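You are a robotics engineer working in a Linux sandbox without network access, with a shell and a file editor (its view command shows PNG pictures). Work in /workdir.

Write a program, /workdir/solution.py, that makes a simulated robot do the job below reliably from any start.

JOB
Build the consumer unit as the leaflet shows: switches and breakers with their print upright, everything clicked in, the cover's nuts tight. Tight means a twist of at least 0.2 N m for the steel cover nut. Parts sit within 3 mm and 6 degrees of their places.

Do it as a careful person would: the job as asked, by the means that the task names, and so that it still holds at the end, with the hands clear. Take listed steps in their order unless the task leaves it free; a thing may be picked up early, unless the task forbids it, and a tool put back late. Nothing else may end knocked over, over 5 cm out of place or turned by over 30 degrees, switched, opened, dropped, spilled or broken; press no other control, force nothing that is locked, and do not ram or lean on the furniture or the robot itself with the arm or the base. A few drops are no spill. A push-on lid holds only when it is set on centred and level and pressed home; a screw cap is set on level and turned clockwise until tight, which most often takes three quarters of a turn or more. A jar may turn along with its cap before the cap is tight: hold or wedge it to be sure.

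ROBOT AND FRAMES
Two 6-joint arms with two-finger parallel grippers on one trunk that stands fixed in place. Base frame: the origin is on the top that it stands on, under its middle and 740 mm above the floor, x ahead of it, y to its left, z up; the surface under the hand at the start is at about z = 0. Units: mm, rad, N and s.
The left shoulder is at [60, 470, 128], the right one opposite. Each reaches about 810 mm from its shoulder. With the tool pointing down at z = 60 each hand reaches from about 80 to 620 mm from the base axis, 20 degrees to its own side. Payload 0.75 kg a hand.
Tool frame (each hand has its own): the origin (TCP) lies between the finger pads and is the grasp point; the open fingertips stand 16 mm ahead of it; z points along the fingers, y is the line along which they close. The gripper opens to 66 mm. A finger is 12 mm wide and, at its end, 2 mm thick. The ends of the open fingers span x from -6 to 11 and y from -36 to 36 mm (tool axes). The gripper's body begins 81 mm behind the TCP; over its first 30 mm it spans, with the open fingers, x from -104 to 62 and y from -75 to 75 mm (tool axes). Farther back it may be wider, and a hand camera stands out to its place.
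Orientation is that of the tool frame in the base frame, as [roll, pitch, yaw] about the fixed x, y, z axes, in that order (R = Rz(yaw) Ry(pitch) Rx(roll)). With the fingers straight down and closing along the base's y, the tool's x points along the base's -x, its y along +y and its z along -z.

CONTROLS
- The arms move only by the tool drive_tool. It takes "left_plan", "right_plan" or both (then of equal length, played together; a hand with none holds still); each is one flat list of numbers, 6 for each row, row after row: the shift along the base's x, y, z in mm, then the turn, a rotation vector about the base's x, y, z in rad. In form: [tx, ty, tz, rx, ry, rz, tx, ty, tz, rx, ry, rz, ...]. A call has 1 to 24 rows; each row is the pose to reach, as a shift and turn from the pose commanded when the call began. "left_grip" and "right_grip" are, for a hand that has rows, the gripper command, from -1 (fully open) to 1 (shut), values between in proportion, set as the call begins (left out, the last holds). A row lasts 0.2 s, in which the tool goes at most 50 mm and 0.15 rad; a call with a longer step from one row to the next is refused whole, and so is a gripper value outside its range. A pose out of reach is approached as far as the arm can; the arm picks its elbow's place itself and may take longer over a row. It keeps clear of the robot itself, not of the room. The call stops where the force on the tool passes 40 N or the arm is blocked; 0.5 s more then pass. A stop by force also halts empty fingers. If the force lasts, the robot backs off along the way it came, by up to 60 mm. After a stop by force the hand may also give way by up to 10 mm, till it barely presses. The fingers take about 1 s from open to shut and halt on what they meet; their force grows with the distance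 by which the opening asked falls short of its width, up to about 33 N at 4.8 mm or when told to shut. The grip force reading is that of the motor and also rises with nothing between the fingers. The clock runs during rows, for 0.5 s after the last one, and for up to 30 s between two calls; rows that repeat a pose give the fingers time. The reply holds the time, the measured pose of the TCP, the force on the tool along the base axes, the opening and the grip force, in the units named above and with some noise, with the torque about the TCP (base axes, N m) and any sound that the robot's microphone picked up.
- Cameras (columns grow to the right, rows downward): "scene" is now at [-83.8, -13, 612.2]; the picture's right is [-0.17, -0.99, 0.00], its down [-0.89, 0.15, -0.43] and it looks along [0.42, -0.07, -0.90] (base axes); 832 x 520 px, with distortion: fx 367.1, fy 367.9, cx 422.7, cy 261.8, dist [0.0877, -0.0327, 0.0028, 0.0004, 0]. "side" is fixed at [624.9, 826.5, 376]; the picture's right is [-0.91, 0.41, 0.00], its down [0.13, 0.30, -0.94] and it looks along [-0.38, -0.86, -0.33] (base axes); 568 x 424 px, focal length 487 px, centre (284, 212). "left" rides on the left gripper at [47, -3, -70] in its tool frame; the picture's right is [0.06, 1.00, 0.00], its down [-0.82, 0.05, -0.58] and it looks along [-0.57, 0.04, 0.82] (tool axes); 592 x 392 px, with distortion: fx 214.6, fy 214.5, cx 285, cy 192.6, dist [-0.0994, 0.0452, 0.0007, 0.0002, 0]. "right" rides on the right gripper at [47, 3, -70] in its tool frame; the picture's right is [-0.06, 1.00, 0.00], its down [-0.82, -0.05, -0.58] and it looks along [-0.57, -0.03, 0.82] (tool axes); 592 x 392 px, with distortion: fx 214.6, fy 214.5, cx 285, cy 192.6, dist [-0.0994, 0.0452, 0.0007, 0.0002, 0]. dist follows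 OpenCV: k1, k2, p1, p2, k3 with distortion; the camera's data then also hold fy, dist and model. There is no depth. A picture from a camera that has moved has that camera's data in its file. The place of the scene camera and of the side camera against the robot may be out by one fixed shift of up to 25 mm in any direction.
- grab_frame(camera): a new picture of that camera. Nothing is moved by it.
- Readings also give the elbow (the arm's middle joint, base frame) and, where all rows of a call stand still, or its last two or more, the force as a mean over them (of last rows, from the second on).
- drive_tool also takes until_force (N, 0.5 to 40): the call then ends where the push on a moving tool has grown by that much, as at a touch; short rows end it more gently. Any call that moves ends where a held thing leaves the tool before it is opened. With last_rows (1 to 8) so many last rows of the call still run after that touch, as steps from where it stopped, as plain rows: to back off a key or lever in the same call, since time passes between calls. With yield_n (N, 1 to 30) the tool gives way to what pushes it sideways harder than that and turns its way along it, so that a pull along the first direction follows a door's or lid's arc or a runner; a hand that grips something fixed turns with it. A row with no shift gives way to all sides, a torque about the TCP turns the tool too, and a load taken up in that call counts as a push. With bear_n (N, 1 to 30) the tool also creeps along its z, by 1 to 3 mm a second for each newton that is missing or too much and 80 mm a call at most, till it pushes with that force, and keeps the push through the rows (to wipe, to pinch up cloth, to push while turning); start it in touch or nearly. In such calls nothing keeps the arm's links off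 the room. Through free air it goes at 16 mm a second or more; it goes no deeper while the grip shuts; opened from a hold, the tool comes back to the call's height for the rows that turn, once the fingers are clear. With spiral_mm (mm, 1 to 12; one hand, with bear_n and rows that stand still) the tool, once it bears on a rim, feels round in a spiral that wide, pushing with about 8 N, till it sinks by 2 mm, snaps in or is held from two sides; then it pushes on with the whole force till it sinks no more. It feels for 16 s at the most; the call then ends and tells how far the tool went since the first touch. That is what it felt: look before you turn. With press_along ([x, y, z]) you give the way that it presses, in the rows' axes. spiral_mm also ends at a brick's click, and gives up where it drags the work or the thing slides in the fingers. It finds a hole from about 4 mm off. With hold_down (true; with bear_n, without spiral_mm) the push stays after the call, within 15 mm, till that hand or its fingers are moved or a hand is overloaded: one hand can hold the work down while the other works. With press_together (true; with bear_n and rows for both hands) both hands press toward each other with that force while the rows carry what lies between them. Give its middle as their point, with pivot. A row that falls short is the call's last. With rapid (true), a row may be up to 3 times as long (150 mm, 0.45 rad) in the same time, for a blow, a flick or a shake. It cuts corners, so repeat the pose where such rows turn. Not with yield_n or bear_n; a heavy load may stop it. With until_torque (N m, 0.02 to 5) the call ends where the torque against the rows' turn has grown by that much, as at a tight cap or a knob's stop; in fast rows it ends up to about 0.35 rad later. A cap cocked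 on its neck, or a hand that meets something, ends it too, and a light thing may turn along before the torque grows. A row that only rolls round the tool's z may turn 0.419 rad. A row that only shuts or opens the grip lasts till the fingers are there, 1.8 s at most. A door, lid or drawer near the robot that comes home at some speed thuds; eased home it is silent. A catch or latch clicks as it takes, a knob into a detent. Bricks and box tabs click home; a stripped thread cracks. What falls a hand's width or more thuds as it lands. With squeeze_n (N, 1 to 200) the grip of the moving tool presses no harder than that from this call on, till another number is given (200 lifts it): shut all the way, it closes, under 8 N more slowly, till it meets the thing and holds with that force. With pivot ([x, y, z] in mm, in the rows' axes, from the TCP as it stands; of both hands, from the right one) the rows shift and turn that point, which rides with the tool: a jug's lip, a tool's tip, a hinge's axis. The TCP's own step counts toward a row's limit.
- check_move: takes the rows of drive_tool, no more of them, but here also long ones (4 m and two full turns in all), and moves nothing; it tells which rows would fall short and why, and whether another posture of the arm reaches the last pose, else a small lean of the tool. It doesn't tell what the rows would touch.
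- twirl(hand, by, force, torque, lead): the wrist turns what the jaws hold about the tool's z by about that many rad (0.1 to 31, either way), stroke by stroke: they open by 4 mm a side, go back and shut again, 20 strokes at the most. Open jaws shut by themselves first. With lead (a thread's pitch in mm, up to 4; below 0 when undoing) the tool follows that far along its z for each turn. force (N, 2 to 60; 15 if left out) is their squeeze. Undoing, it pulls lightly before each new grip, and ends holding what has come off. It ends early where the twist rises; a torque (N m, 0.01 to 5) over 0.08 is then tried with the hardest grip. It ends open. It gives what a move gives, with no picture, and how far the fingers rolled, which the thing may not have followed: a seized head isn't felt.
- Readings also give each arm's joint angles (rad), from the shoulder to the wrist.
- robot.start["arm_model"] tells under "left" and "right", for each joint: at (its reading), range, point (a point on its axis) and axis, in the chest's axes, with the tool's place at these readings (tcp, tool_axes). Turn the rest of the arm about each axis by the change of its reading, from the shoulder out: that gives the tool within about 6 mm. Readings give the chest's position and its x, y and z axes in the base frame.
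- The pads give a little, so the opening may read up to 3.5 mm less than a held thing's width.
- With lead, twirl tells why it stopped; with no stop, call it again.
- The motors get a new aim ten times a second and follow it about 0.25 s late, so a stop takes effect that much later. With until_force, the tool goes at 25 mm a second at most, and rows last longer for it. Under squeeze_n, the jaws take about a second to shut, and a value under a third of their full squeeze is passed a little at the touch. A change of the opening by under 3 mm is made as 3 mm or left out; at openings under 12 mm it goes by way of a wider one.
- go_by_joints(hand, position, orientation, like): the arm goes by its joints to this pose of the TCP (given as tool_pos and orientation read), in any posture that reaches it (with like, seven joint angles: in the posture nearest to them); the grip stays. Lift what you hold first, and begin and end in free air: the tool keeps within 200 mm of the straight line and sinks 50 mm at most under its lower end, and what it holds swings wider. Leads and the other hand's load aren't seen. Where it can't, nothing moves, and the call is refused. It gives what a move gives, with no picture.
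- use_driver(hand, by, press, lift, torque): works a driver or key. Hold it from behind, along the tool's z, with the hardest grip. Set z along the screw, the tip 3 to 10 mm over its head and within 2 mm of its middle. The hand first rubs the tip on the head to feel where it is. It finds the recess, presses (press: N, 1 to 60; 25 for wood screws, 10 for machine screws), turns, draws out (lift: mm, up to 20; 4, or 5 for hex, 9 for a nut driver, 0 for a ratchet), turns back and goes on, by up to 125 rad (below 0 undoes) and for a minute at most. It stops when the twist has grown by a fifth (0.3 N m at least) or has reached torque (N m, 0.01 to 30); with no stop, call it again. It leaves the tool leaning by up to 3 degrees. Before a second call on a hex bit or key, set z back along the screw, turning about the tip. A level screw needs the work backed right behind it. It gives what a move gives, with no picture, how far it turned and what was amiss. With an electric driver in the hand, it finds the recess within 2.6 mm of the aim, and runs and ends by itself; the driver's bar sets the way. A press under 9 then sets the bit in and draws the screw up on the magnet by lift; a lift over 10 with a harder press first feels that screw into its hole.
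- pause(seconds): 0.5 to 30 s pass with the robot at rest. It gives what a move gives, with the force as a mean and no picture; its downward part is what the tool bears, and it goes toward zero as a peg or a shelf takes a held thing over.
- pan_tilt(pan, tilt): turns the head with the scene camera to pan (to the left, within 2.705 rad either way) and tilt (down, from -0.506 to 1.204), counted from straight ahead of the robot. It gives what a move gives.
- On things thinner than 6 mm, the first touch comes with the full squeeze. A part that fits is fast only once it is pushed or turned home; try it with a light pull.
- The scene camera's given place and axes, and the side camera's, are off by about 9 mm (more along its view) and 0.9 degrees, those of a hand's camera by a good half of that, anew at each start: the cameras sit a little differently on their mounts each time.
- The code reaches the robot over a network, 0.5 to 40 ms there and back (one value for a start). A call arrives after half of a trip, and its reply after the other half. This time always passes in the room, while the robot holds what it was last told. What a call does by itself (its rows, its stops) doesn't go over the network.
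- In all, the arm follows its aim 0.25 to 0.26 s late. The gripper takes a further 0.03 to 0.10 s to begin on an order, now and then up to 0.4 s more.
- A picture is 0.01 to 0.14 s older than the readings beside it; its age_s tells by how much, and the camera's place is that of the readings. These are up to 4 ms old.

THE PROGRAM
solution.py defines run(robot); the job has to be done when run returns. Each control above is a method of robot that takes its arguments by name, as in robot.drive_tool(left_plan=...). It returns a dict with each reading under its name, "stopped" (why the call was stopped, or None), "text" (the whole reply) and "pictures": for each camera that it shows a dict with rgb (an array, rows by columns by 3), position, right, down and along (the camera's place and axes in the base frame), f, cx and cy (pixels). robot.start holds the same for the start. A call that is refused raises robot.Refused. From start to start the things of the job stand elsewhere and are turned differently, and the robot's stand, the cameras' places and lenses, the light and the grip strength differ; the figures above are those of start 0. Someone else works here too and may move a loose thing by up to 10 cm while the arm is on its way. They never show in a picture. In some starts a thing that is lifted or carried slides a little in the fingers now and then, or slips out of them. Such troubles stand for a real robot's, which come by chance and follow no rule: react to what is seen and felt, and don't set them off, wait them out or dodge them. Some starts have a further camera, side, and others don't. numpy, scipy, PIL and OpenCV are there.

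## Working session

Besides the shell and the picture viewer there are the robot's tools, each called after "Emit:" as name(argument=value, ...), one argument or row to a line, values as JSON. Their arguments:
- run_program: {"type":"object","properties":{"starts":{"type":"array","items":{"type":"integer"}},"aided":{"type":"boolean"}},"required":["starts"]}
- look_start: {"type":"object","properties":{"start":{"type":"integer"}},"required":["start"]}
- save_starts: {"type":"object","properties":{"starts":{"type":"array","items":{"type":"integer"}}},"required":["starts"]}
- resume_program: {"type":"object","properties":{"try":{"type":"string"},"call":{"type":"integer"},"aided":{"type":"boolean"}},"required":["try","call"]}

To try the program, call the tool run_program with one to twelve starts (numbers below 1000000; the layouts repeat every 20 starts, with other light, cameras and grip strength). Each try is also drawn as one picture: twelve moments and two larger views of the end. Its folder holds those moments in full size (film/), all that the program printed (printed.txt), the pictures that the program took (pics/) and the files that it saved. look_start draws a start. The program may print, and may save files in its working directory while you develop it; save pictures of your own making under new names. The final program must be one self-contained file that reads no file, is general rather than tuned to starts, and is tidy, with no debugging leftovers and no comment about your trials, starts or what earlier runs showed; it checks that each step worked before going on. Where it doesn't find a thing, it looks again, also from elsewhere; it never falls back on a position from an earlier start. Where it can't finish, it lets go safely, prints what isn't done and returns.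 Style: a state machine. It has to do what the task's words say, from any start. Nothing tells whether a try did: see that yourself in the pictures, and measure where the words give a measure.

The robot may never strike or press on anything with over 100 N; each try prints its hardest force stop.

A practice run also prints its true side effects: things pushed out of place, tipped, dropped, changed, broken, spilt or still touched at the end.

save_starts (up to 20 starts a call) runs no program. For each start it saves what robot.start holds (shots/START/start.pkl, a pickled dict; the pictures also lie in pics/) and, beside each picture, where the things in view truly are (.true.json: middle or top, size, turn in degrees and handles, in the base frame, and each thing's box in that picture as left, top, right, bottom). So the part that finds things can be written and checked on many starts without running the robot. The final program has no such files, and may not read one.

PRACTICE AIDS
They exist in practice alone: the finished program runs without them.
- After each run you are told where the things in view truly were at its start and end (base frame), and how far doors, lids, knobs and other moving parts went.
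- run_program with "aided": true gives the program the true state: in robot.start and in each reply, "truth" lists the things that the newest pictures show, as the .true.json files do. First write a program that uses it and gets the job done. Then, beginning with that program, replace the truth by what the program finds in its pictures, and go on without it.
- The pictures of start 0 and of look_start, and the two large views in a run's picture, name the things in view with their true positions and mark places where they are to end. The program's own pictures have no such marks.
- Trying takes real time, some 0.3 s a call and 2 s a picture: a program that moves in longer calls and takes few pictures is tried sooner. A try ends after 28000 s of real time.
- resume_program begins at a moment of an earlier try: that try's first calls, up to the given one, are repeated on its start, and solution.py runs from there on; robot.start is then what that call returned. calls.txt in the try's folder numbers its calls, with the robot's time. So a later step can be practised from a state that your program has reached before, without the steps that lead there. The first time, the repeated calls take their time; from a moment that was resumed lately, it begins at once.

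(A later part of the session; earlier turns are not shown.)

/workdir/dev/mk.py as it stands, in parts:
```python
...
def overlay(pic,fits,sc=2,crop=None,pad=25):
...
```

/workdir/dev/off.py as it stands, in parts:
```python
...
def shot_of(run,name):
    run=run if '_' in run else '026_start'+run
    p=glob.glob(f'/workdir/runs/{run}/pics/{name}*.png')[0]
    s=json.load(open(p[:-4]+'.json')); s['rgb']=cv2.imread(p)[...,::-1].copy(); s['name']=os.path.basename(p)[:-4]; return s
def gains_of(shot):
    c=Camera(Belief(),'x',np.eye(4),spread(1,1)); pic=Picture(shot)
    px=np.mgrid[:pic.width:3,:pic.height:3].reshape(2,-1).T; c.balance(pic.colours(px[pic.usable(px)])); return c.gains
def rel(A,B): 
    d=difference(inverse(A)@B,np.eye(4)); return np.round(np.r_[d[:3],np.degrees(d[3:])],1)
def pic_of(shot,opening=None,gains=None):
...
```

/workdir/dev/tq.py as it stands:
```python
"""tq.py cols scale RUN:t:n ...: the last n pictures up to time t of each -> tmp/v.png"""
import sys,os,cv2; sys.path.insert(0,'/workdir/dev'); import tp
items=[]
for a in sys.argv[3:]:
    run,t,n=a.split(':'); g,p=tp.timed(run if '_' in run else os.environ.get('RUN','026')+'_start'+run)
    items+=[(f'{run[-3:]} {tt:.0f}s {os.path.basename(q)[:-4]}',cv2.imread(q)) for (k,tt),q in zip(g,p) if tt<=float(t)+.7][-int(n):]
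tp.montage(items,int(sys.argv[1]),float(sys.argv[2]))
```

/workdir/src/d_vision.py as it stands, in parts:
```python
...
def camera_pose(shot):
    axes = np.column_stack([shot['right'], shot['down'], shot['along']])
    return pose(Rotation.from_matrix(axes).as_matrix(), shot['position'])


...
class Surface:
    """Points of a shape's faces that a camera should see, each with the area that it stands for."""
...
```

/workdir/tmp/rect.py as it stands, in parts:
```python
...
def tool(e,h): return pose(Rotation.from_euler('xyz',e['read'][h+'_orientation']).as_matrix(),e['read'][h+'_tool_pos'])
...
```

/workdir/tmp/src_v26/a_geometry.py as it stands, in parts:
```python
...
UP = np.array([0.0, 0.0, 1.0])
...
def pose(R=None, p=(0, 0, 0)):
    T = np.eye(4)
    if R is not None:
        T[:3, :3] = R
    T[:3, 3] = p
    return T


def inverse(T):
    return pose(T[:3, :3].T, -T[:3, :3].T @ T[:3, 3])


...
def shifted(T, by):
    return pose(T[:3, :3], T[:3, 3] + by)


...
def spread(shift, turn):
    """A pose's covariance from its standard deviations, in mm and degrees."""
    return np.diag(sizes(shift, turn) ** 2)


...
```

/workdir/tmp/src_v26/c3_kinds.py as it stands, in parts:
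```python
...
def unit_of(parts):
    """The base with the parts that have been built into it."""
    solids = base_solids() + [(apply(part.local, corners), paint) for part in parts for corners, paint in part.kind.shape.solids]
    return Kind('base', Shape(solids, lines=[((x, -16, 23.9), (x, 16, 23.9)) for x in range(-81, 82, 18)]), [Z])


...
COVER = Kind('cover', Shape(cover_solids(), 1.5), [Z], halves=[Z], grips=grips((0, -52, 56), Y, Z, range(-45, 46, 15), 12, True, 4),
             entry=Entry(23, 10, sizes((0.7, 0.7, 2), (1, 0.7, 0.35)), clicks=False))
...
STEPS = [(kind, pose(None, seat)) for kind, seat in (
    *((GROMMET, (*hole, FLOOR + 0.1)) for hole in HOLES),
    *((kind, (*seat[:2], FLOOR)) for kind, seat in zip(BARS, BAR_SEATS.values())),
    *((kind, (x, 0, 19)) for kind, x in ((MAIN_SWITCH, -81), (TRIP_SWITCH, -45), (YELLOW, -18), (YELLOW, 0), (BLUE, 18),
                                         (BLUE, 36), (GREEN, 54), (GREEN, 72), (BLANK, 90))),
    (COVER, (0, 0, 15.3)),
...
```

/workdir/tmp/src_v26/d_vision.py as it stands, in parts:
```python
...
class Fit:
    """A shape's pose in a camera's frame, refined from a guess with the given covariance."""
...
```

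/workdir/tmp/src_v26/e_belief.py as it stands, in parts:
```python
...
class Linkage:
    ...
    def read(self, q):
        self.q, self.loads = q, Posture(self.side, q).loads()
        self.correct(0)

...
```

View /workdir/tmp/v.png

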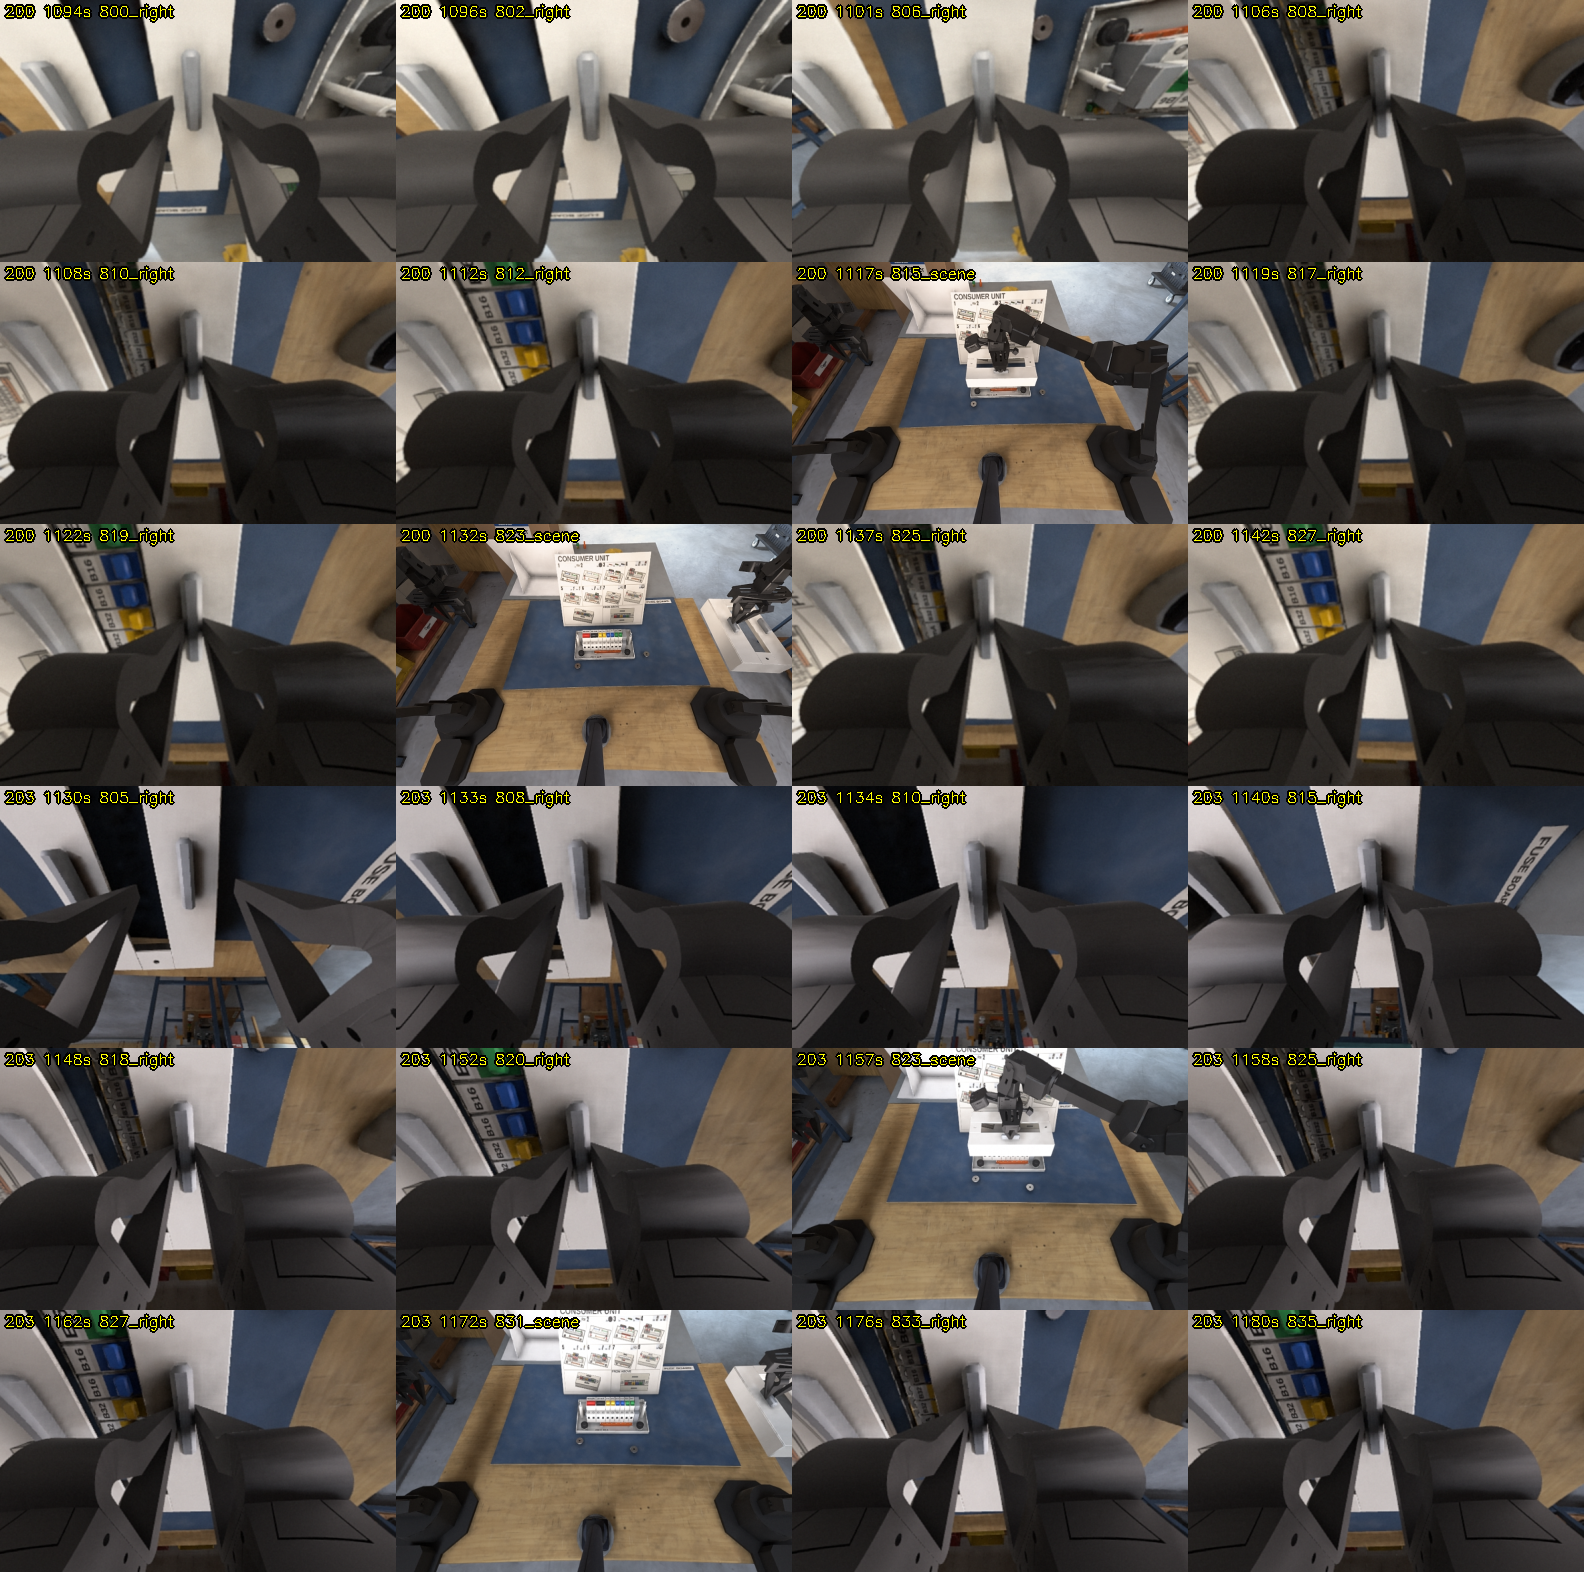

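```bash
cd /workdir; cat > tmp/cv.py <<'E'
exec(open('/workdir/dev/off.py').read())
import types
U=unit_of([types.SimpleNamespace(kind=k,local=s) for k,s in STEPS[:14]])
ims=[]
for n,first,names in (('200','012_',['808_','810_','812_','819_','825_','827_']),('203','012_',['818_','820_','827_','835_'])):
    g=gains_of(shot_of(n,first))
    for name in names:
        s=shot_of(n,name); pic,tool=pic_of(s,11.5,g); tool=pic_of(shot_of(n,first),66,g)[1]; eye=camera_pose(s)
        fc=max((Fit(pic,COVER.shape,tool@inverse(gr.tool),spread(4,4)) for gr in COVER.grips),key=lambda f:f.match)
        fs=[]
        for h in (29,45,60):
          for same in COVER.same:
            guess=fc.pose@same@inverse(shifted(STEPS[14][1],h*UP))
            if (eye@guess)[0,1]<0: continue
            fs+=[Fit(pic,U.shape,guess,spread((4,4,7),1.5),[(COVER.shape,fc.pose)],sd) for sd in range(4)]
        fb=max(fs,key=lambda f:f.match); sf=Surface(pic,U.shape,fb.pose,[(COVER.shape,fc.pose)])
        print(n,name,'cover',round(fc.match,2),'base',np.sort([round(f.match,2) for f in fs])[-4:],'supp',round(fb.support),'surf',round(sf.match,2),len(sf.area),rel(fb.pose@STEPS[14][1],fc.pose),(eye@fb.pose)[:3,3].round())
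        if name in('812_','827_','820_','808_','818_'): ims.append(mk.overlay(pic,[fb],2.5,(90,0,290,200)))
cv2.imwrite('/workdir/tmp/v.png',np.vstack([np.hstack(ims[:3]),np.hstack(ims[3:6])])[...,::-1])
E
export OMP_NUM_THREADS=1 OPENBLAS_NUM_THREADS=1; ls runs/026_start200/pics runs/026_start203/pics | grep -E '^01[0-4].*png'; python3 tmp/cv.py
```

```text
011_right.png
011_right.pngTraceback (most recent call last):
  File "/workdir/tmp/cv.py", line 6, in <module>
    g=gains_of(shot_of(n,first))
               ~~~~~~~^^^^^^^^^
  File "<string>", line 7, in shot_of
IndexError: list index out of range
```

View /workdir/tmp/v.png

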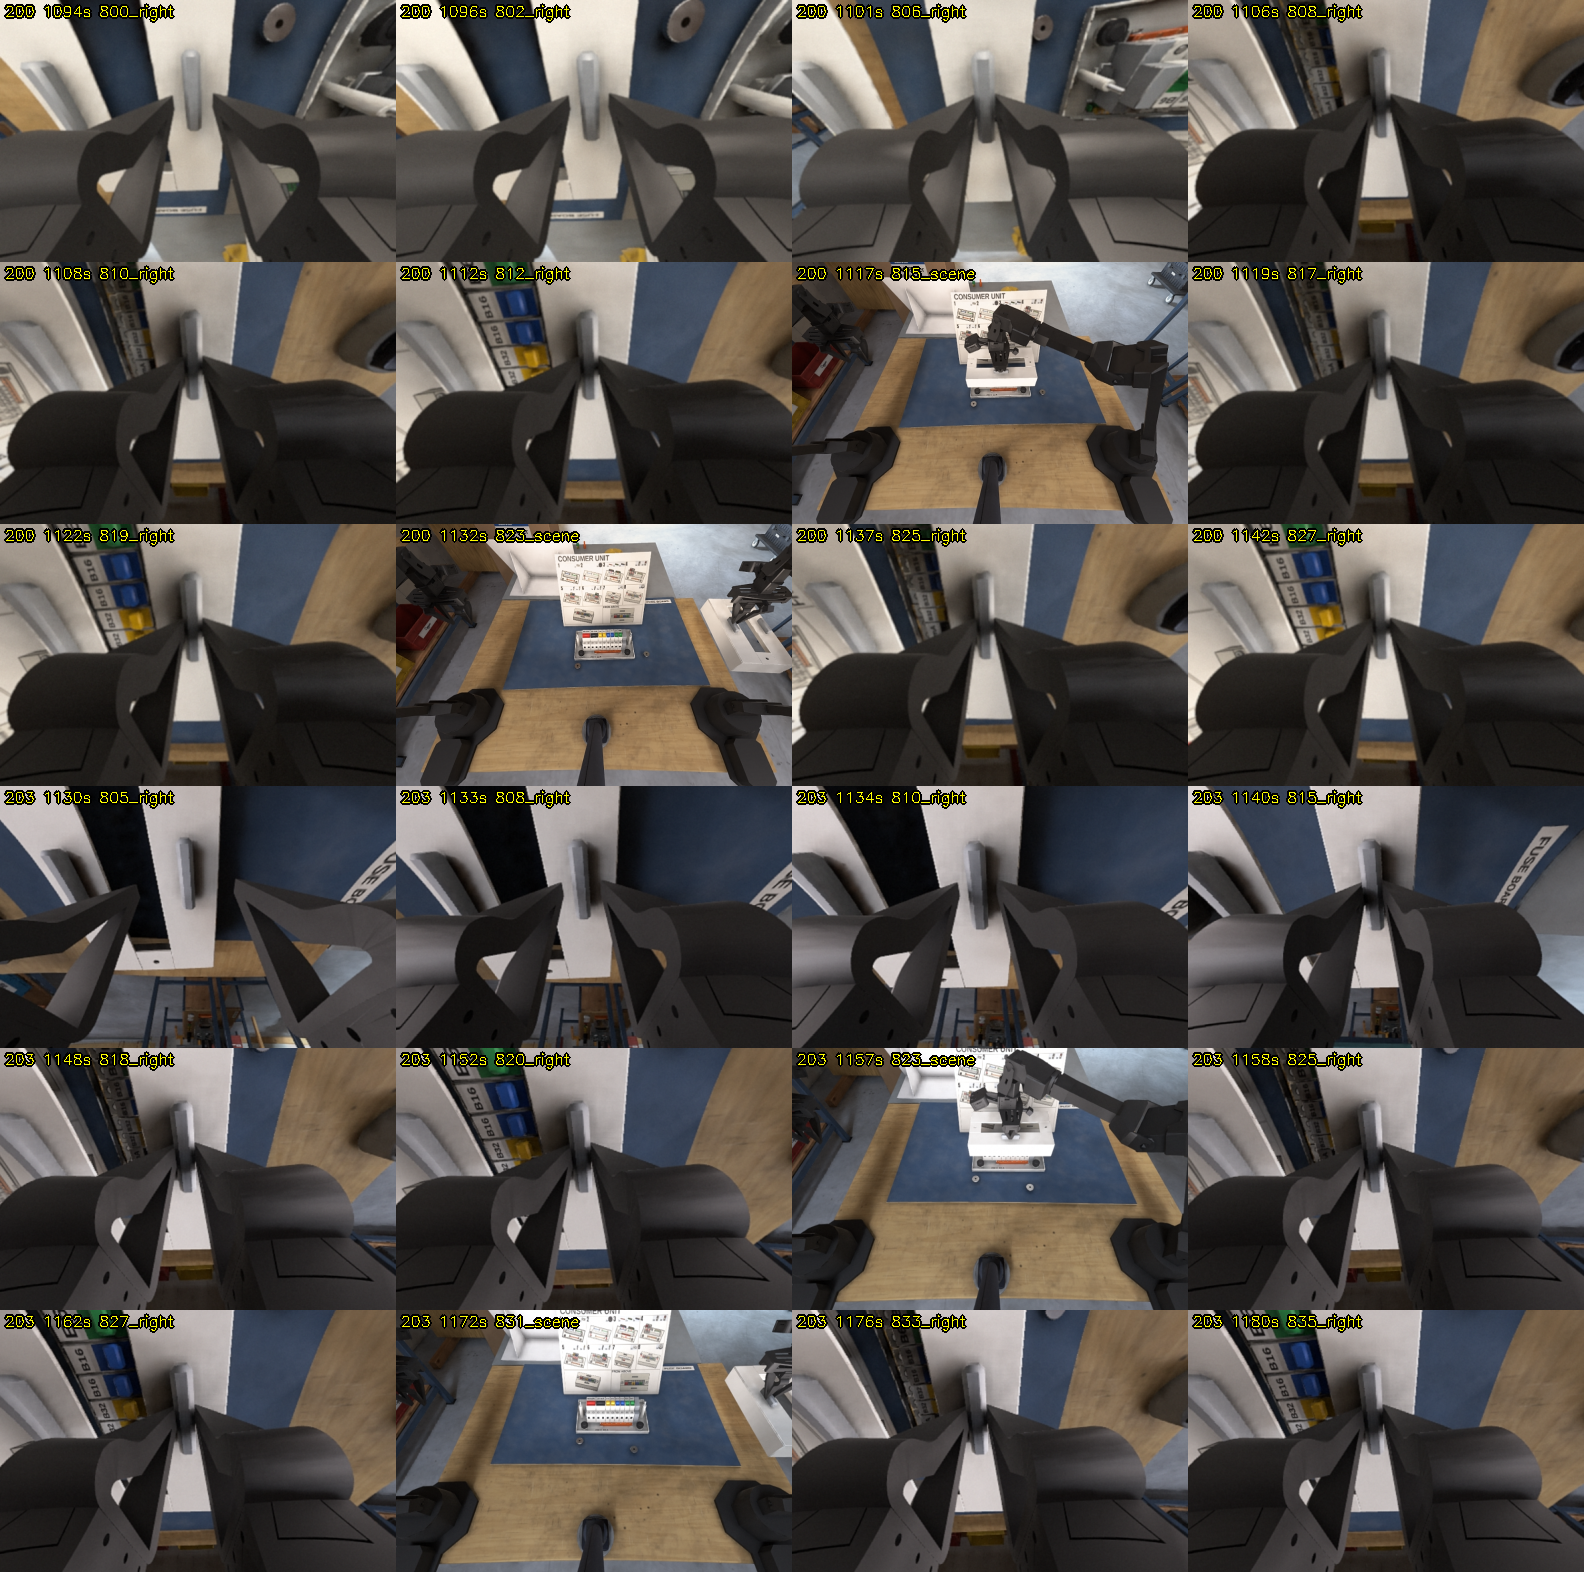

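```bash
cd /workdir; sed -i "s/'012_'/'011_'/g" tmp/cv.py; export OMP_NUM_THREADS=1 OPENBLAS_NUM_THREADS=1; python3 tmp/cv.py
```

```text
200 808_ cover 0.83 base [0.51 0.53 0.53 0.58] supp 52 surf 0.84 10 [-4.8  2.1 70.5 -0.6  0.3 -0.2] [368. -43.  21.]
200 810_ cover 0.87 base [0.5  0.51 0.54 0.6 ] supp 50 surf 0.83 8 [-2.1  2.8 76.3  0.4 -0.  -0.4] [371. -42.  18.]
200 812_ cover 0.84 base [0.77 0.78 0.78 0.79] supp 108 surf 0.9 19 [ 1.1  0.9 24.9  2.7 -1.3 -0.7] [367. -35.  10.]
200 819_ cover 0.83 base [0.72 0.74 0.76 0.76] supp 98 surf 0.87 18 [ 1.   1.  25.6  3.1  0.1  0.1] [366. -38.  10.]
200 825_ cover 0.82 base [0.47 0.47 0.54 0.54] supp 44 surf 0.78 10 [-16.3   4.1  57.9  -0.7  -2.3  -1.4] [365. -52.  29.]
200 827_ cover 0.84 base [0.8  0.8  0.81 0.82] supp 108 surf 0.88 19 [-0.5  1.  24.2  2.9  0.7  0.6] [367. -38.  11.]
203 818_ cover 0.87 base [0.37 0.4  0.41 0.65] supp 34 surf 0.35 4 [-11.5  14.3  57.8   0.5   1.1   0.4] [402. -74.  35.]
203 820_ cover 0.86 base [0.72 0.72 0.73 0.74] supp 82 surf 0.8 15 [-0.8  0.5 24.5 -0.2  1.7  0.3] [418. -68.   7.]
203 827_ cover 0.86 base [0.68 0.68 0.69 0.7 ] supp 67 surf 0.9 15 [ 0.8  1.1 28.7  2.1  0.3  0.3] [417. -65.   6.]
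203 835_ cover 0.86 base [0.76 0.76 0.76 0.77] supp 73 surf 0.88 13 [-0.4  3.2 25.8  2.   0.4  0.3] [416. -66.   7.]
```

```bash
cd /workdir; python3 dev/tq.py 4 0.67 202:662:8 206:1092:4 210:546:4 210:286:4; awk '$2>640 && $2<668' runs/026_start202/calls.txt | tr '\n' ';'
```

```text
414 641.0 s drive_tool;415 641.0 s grab_frame;416 642.0 s drive_tool;417 643.5 s drive_tool;418 643.5 s grab_frame;419 645.3 s drive_tool;420 645.3 s grab_frame;421 646.3 s drive_tool;422 647.9 s drive_tool;423 651.1 s drive_tool;424 651.1 s grab_frame;425 655.1 s drive_tool;426 655.1 s grab_frame;427 658.7 s drive_tool;428 659.4 s drive_tool;429 660.1 s go_by_joints;430 665.5 s drive_tool;431 665.5 s grab_frame;
```

View /workdir/tmp/v.png

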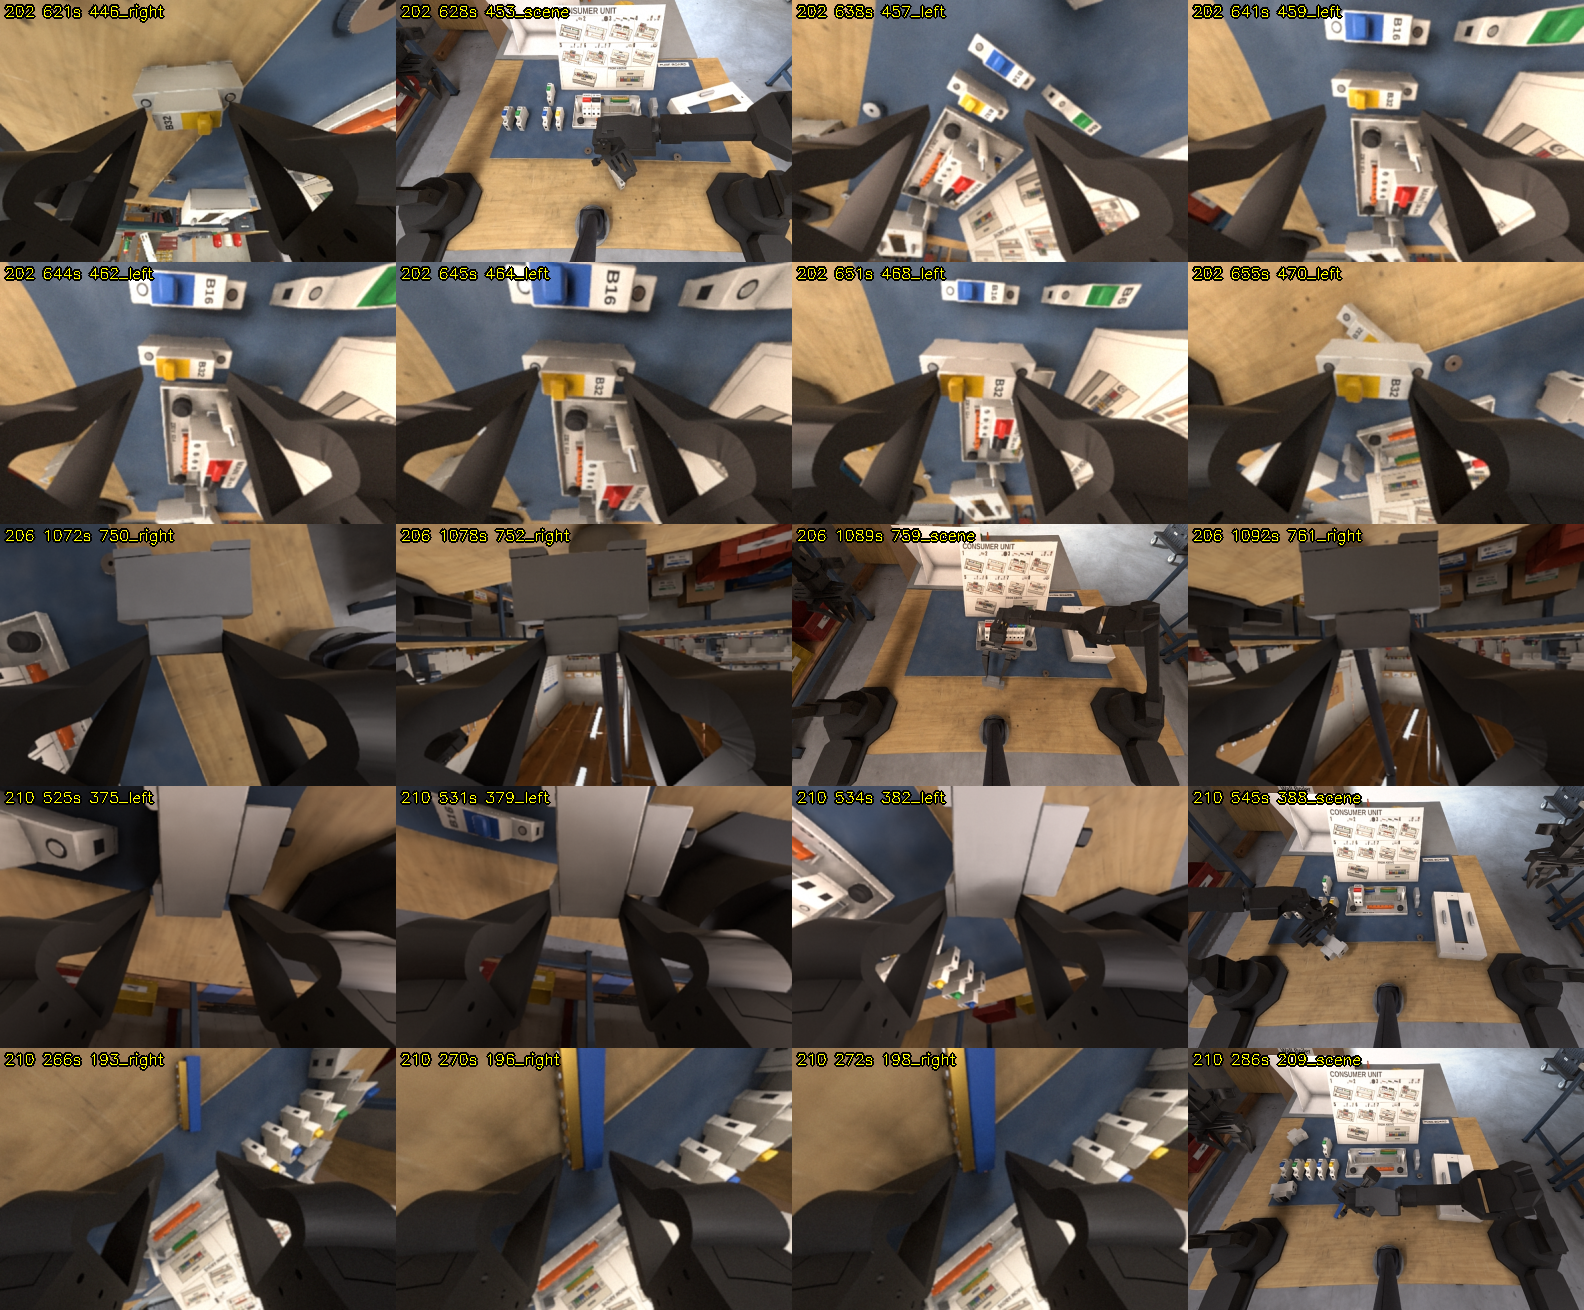

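```bash
cd /workdir; python3 dev/tq.py 4 0.67 200:850:4 206:987:4 200:1441:4 210:1325:4 202:1703:4; awk '$2>822 && $2<890' runs/026_start200/calls.txt | awk '{printf "%s:%s ", $2, substr($4,1,1)}'; echo; awk '$2>955 && $2<1020' runs/026_start206/calls.txt | awk '{printf "%s:%s ", $2, substr($4,1,1)}'
```

```text
822.5:d 822.5:g 826.1:d 826.2:g 830.5:d 830.5:g 831.7:d 832.6:d 833.5:d 834.5:d 835.4:d 836.3:d 836.4:g 838.1:d 839.6:d 839.6:g 841.0:d 842.2:d 843.4:d 844.2:g 845.3:d 846.2:d 848.6:d 848.6:g 848.9:g 852.7:d 853.8:d 853.8:g 858.0:d 858.0:g 859.1:d 860.7:d 860.7:g 862.5:d 862.5:g 863.5:d 865.1:d 866.3:d 867.4:d 868.3:d 870.5:d 870.5:g 871.9:g 876.6:d 879.3:d 880.4:d 880.4:g 885.9:d 885.9:g 886.9:d 888.7:d 888.7:g 
955.1:g 960.4:d 965.7:d 966.5:d 966.5:g 970.4:d 970.5:g 971.6:d 972.6:d 972.6:g 974.4:d 975.9:d 976.0:g 977.4:d 978.5:d 979.7:d 980.6:d 981.4:g 982.5:d 983.5:d 985.8:d 985.9:g 986.2:g 990.2:d 991.1:d 991.2:g 995.4:d 995.4:g 996.6:d 998.2:d 998.2:g 1000.0:d 1000.1:g 1001.1:d 1002.6:d 1003.7:d 1004.9:d 1006.0:d 1006.9:d 1008.9:d 1009.0:g 1010.8:g 1016.2:d 
```

View /workdir/tmp/v.png

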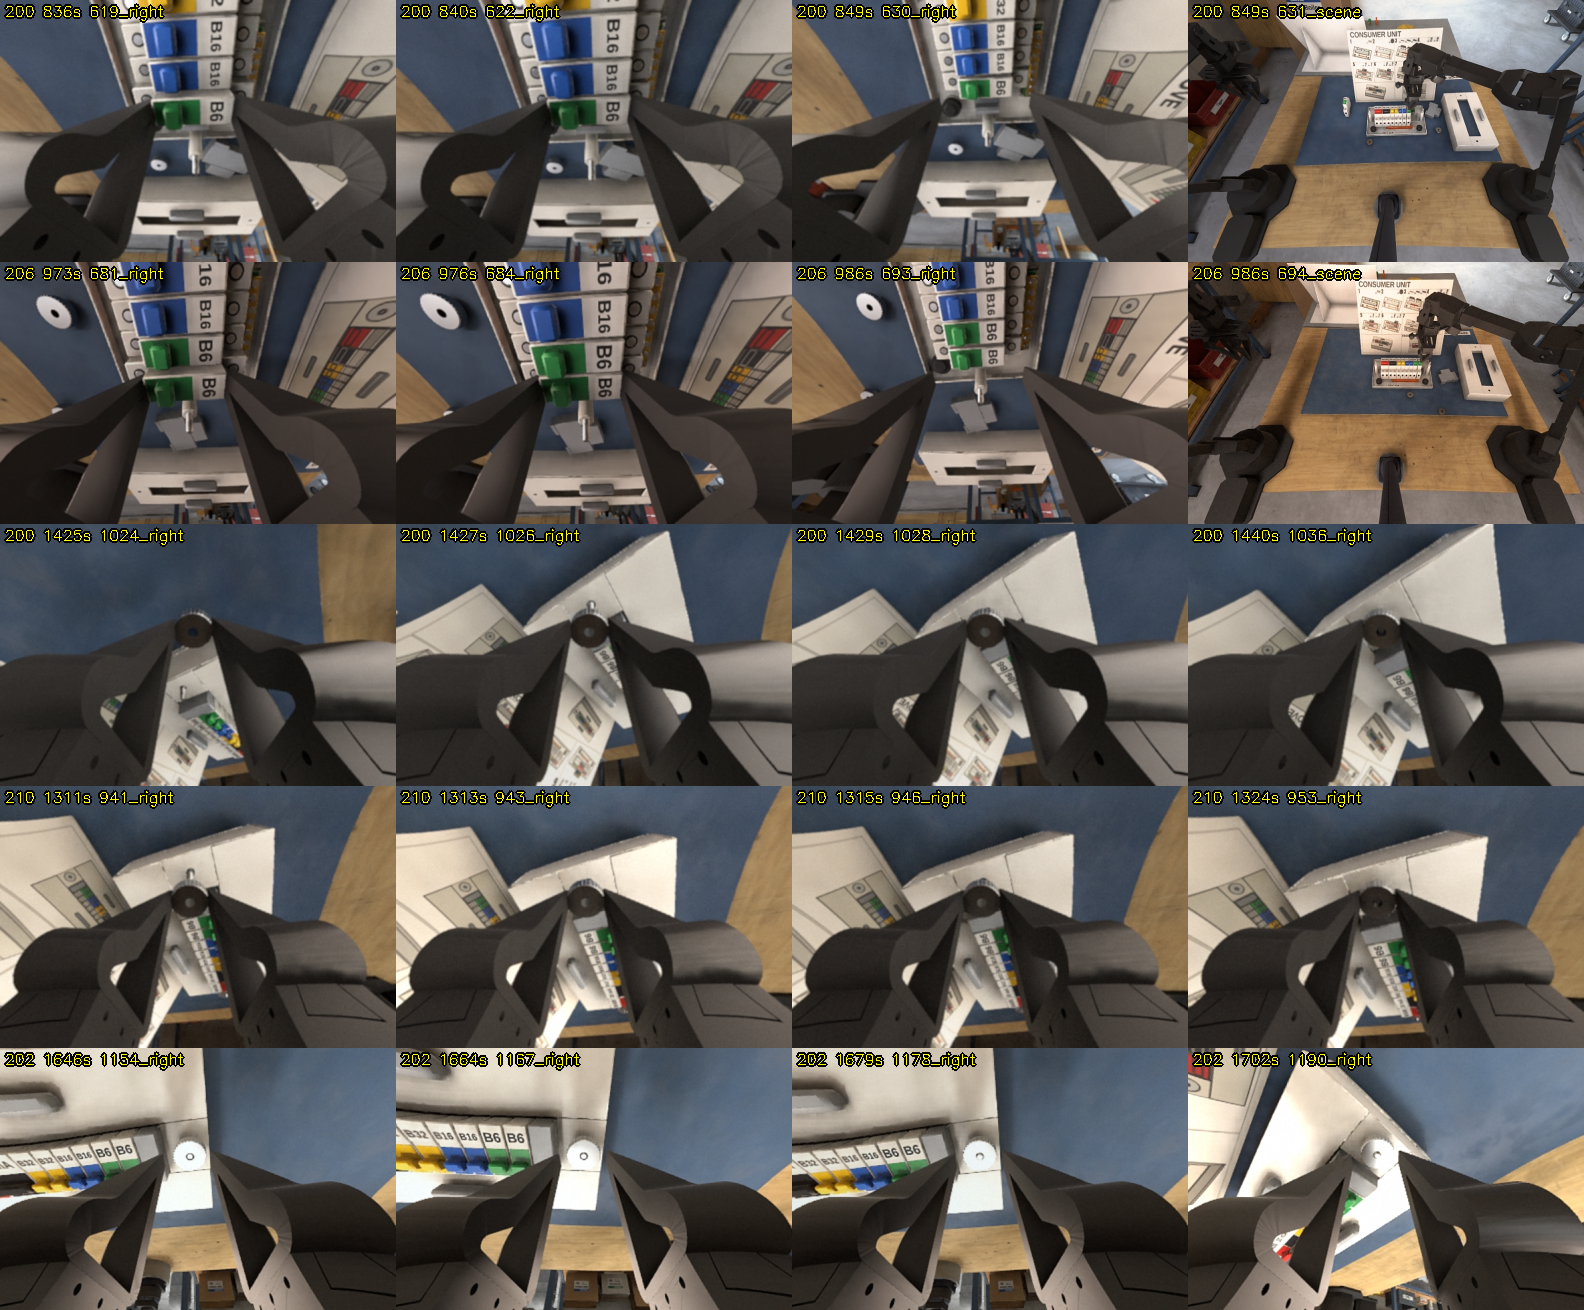

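```bash
cd /workdir; python3 dev/tp.py 026_start211 318 400 4 0.67 16
```

```text
306 306
['#202 323s 236_left', '#203 324s 237_scene', '#206 330s 240_left', '#207 331s 241_scene', '#209 336s 243_left', '#212 344s 246_scene', '#214 350s 248_left', '#216 354s 250_scene', '#219 362s 253_right', '#221 367s 255_right', '#224 371s 258_right', '#226 373s 261_right', '#235 383s 270_right', '#237 387s 272_right', '#239 390s 274_left', '#244 396s 280_left']
```

View /workdir/tmp/v.png

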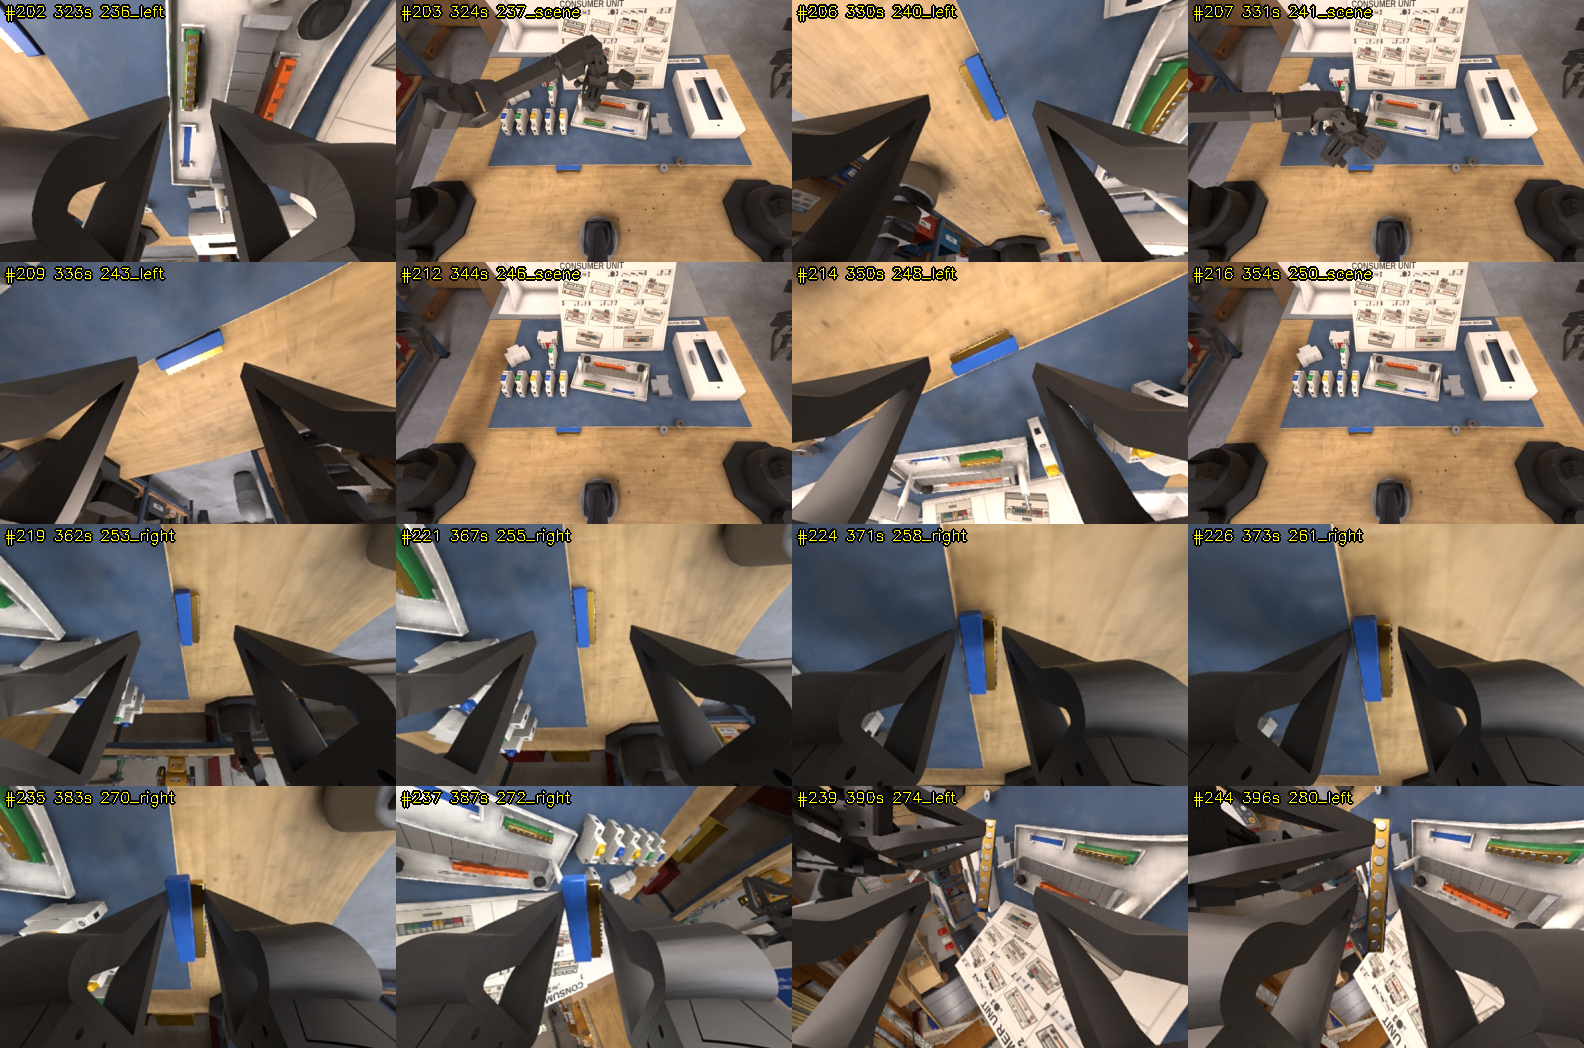

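```bash
cd /workdir; cat tmp/g2.py; python3 - <<'E'
import re
t=open('/workdir/tmp/truth.txt').read()
b=re.split(r'(?m)^(?=\S)',t); print(len(b)); print(b[12][:1800] if len(b)>12 else t[:500])
E
sed -n 1,200p dev/mock.py
```

```text
import sys,os; sys.path.insert(0,'/workdir/dev')
import mock,numpy as np,time
ns,G,job,R=mock.make(16)
job.prepare()
sc=job.scene
allparts=list(sc.parts)
rng=np.random.default_rng(int(sys.argv[1]))
seats={}
for k,s in G.STEPS: seats.setdefault(k,s)
kinds=[G.GROMMET,G.BUSBAR,G.EARTH_BAR,G.MAIN_SWITCH,G.BLUE,G.BLANK,G.NUT,G.COVER]
for it in range(int(sys.argv[2])):
  for kind in kinds:
    part=[p for p in allparts if p.kind is kind][0]
    sc.parts[:]=[part]
    while True:
        mid=np.array([rng.uniform(75,560),rng.uniform(-400,400),0])
        ups=np.unique(kind.stances[:,2].round(2),axis=0); up=ups[rng.integers(len(ups))]
        c=np.flatnonzero(np.abs(kind.stances[:,2]-up).max(1)<0.02)
        Rm=G.rot_z(rng.uniform(0,6.28))@kind.stances[c[0]]
        T=kind.resting(Rm,mid,sc.ground(mid))
        pts=G.apply(T,kind.beads)
        gap=G.Room(lambda p:-np.inf,G.Room.of(sc,part).obstacles).clearance(pts[None],np.zeros(len(pts)))[0]
        if gap>12: break
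    part.put(T,G.spread(.1,.1)); t=time.process_time()
    for least in (1.0,-1.5):
        m=G.Planner(sc,job.rig.arms,part,seats[kind],least,0,False).next_move()
        if m: break
    print('OK ' if m else 'NONE',kind.name,mid[:2].round(),'up',up,'x',Rm[:,0].round(1),'z',Rm[:,2].round(1),'gap',round(gap),'least',least,'%.1fs'%(time.process_time()-t),flush=True)
21
--- start 11
   black trip switch [506.0, 333.0, 27.0] [35.0, 82.0, 74.0] 12.0 90 [9.0, 44.0] 
   blue breaker [360.0, 174.0, 46.0] [17.0, 82.0, 74.0] -90.0 0 [9.0, 83.0] 
   blue breaker [360.0, 324.0, 46.0] [17.0, 82.0, 74.0] -90.0 0 [9.0, 83.0] 
   blue neutral bar [192.0, 99.0, 6.0] [80.0, 12.0, 25.0] -91.0 90 [0.0, 12.0] 
   cable grommet [193.0, 278.0, 13.0] [28.0, 28.0, 21.0] 54.0 24 [-5.0, 30.0] 
   cable grommet [250.0, 348.0, 20.0] [28.0, 28.0, 21.0] 156.0 0 [9.0, 30.0] 
   consumer unit base [404.0, -52.0, 52.0] [280.0, 160.0, 85.0] 78.0 0 [9.0, 94.0] 
   green breaker [360.0, 274.0, 46.0] [17.0, 82.0, 74.0] -90.0 0 [9.0, 83.0] 
   green breaker [485.0, 179.0, 46.0] [17.0, 82.0, 74.0] -90.0 0 [9.0, 83.0] 
   green earth bar [211.0, -26.0, 15.0] [80.0, 12.0, 25.0] 120.0 90 [9.0, 21.0] 
   grey blanking module [357.0, -231.0, 18.0] [17.0, 82.0, 66.0] 98.0 90 [9.0, 26.0] 
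   orange busbar [271.0, -156.0, 16.0] [124.0, 12.0, 14.0] -90.0 0 [9.0, 23.0] 
   red main switch [581.0, 216.0, 27.0] [35.0, 82.0, 74.0] 175.0 90 [9.0, 44.0] 
   white front cover [441.0, -403.0, 43.0] [280.0, 160.0, 68.0] 0.0 0 [9.0, 77.0] 
   yellow breaker [360.0, 224.0, 46.0] [17.0, 82.0, 74.0] -90.0 0 [9.0, 83.0] 
   yellow breaker [361.0, 124.0, 46.0] [17.0, 82.0, 74.0] -90.0 0 [9.0, 83.0] 

"""kinematic mock: python3 dev/mock.py N.. runs the whole job on tmp/sceneN.pkl with oracle vision"""
import os,sys,pickle,time,traceback,io,contextlib
os.environ['OMP_NUM_THREADS']=os.environ['OPENBLAS_NUM_THREADS']='1'
sys.path.insert(0,'/workdir/dev')
import mk,numpy as np
from scipy.spatial.transform import Rotation
def make(N):
    ns={'START':N}; mk.load_src(ns); G=type('G',(),ns); G=type('G',(),{k:staticmethod(v) if callable(v) and not isinstance(v,type) else v for k,v in ns.items() if not k.startswith('__')})
    start=pickle.load(open(f'/workdir/shots/{N%20}/start.pkl','rb')); rng=np.random.default_rng(N)
    class Robot:
        class Refused(Exception): pass
        def __init__(s):
            s.start=start; s.n=0; s.t=0; s.truth=None; s.pics=0; s.lag=G.Lag(); s.job=None
            s.cmd={a:G.pose(Rotation.from_euler('xyz',start[a+'_orientation']).as_matrix(),start[a+'_tool_pos']) for a in ('left','right')}
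            s.q={a:G.joints_for(a,T) for a,T in s.cmd.items()}; s.w={'left':66.,'right':66.}; s.heard=''
        def go(s,a,T):
            aim=G.joints_for(a,T); loads=G.Posture(a,aim).loads()
            lo,hi=aim-s.lag.at(loads,np.ones(6)),aim-s.lag.at(loads,-np.ones(6)); q=np.clip(s.q[a],lo,hi)
            s.q[a]=q+(q!=s.q[a])*rng.normal(size=6)*0.002
        def reply(s):
            s.n+=1; r={'t':s.t,'stopped':None,'text':s.heard,'pictures':{}}; s.heard=''
            for a in s.q:
                T=G.Posture(a,s.q[a]).tool; r.update({a+'_tool_pos':T[:3,3],a+'_orientation':Rotation.from_matrix(T[:3,:3]).as_euler('xyz'),a+'_force':[0,0,0],a+'_ft_torque':[0,0,0],a+'_gripper_width':s.w[a],a+'_grasp_force':0})
            return r
        def drive_tool(s,**k):
            for a in s.q:
                if a+'_plan' in k:
                    rows=np.reshape(k[a+'_plan'],(-1,6)); T0=last=s.cmd[a]; assert len(rows)<=24
                    for row in rows:
                        T=G.nudged(T0,row); d=G.difference(T,last); assert np.linalg.norm(d[:3])<=50 and np.linalg.norm(d[3:])<=(.15 if np.linalg.norm(d[:3])>1e-6 else .419),d
                        s.go(a,T); last=T
                    s.cmd[a]=last; dt=0.2*len(rows)+.5
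                    if a+'_grip' in k:
                        w=(1-k[a+'_grip'])*33; m=s.job.move; dt+=0.5
                        s.w[a]=w if w>1 else (m.taker.grip if m.taker and m.taker.arm.side==a else m.grip).width-1
            s.t+=dt; return s.reply()
        def go_by_joints(s,hand,position,orientation,like):
            s.cmd[hand]=G.pose(Rotation.from_euler('xyz',orientation).as_matrix(),position); s.go(hand,s.cmd[hand]); s.t+=2; return s.reply()
        def twirl(s,**k): s.t+=20; s.w[k['hand']]=34; s.heard='stopped: the twist rose'; return s.reply()
        def pause(s,seconds): s.t+=seconds; return s.reply()
        def pan_tilt(s,**k): s.t+=1; return s.reply()
    R=ns['ROBOT']=Robot(); exec(open('/workdir/dev/hooks.py').read(),ns)
    class FakeView:
        def __init__(s,*a): pass
        def track(s,*a,**k): return True
        def find_again(s,*a,**k): return True
        def take_stock(s,*a,**k): pass
        def follow_up(s,*a,**k): pass
        def surface(s,*a): return type('S',(),{'match':1})
        def sight(s,*a,**k): return type('S',(),{'good':False})
        def best_way_round(s,a,b): return a
    def look(self,*a,**k): R.pics+=1; return FakeView()
    G.Rig.look=G.Rig.overview=look
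    def fakebear(self,f):
        R.t+=1.1; p=R.job.part
        if p.kind.entry.clicks and not self.rig.heard_click and f>10 and (p not in R.job.reopened or R.job.reopened.total()>1): R.heard='heard: snap'; self.jaws(0)
        if p.kind is G.NUT and 'POP' in os.environ and not R.job.reopened and self.rig.latches==13: R.heard='heard: pop'
    G.Arm.bear=fakebear
    G.Arm.wring=lambda self,t: True
    roll=G.Arm.roll
    G.Arm.roll=lambda self,to,*a,**k: roll(self,to,*a,**k) or (to>.5 and R.job.spent['tighten']>2)
    job=R.job=G.Job(R); kinds={k.name:k for f in G.FAMILIES+((G.BENCH,G.BASE),) for k in f}; sc=job.scene
    for name,T in pickle.load(open(f'/workdir/tmp/scene{N}.pkl','rb')):
        if name=='nut' and 'FLIP' in os.environ: T=T@G.NUT.flips[0]
        th=G.Thing(sc.belief,kinds[name],T,G.spread((.01,.01,5),.01) if kinds[name].entry else G.spread(.01,.01))
        if name in('bench','base'): setattr(sc,name,th)
        elif G.on_table(th.middle): sc.parts.append(th); sc.settle(th)
    def prepare():
        for a in job.rig.arms: a.jump(a.home); a.calibrated=True
        return job.choose
    job.prepare=prepare
    def skip():
        print('SKIP',job.wanted.name); sc.steps.pop(0); job.spent.clear(); job.seating=False
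        for a in job.rig.arms:
            if a.held: sc.parts.remove(a.held); a.held=None; R.w[a.side]=66; a.jump(a.home)
        return job.choose if sc.steps else None
    job.search=skip
    if "RECOVER" not in os.environ: job.recover=skip
    return ns,G,job,R
if __name__=='__main__':
    for N in map(int,sys.argv[1:]):
        ns,G,job,R=make(N); buf=io.StringIO(); c=time.process_time()
        with contextlib.redirect_stdout(buf):
            try: job.run()
            except Exception: traceback.print_exc(file=sys.stdout)
        txt=buf.getvalue(); open(f'/workdir/tmp/mock{N}.txt','w').write(txt); line=''
        for l in txt.splitlines():
            if l.startswith('== inspect'): line+=' | '+l.split(None,4)[4][:4]+' '
            elif l.startswith('   ->'): w=l.split(); line+={'pick':'p','set_down':'d','hand_over':'h','seat':'S'}.get(w[1],w[1])+w[2][0].upper()+l.split('tilt ')[1].split()[0]+' '
            elif l.startswith('== plan') and 'reopen' in l: line+=' REOPEN '
            elif l.startswith(('Setback','SKIP')) or 'Error' in l: line+='<'+l[:70]+'> '
        print(N,'t%.0f calls %d pics %d cpu %.0f'%(R.t,R.n,R.pics,time.process_time()-c),line,flush=True)
```

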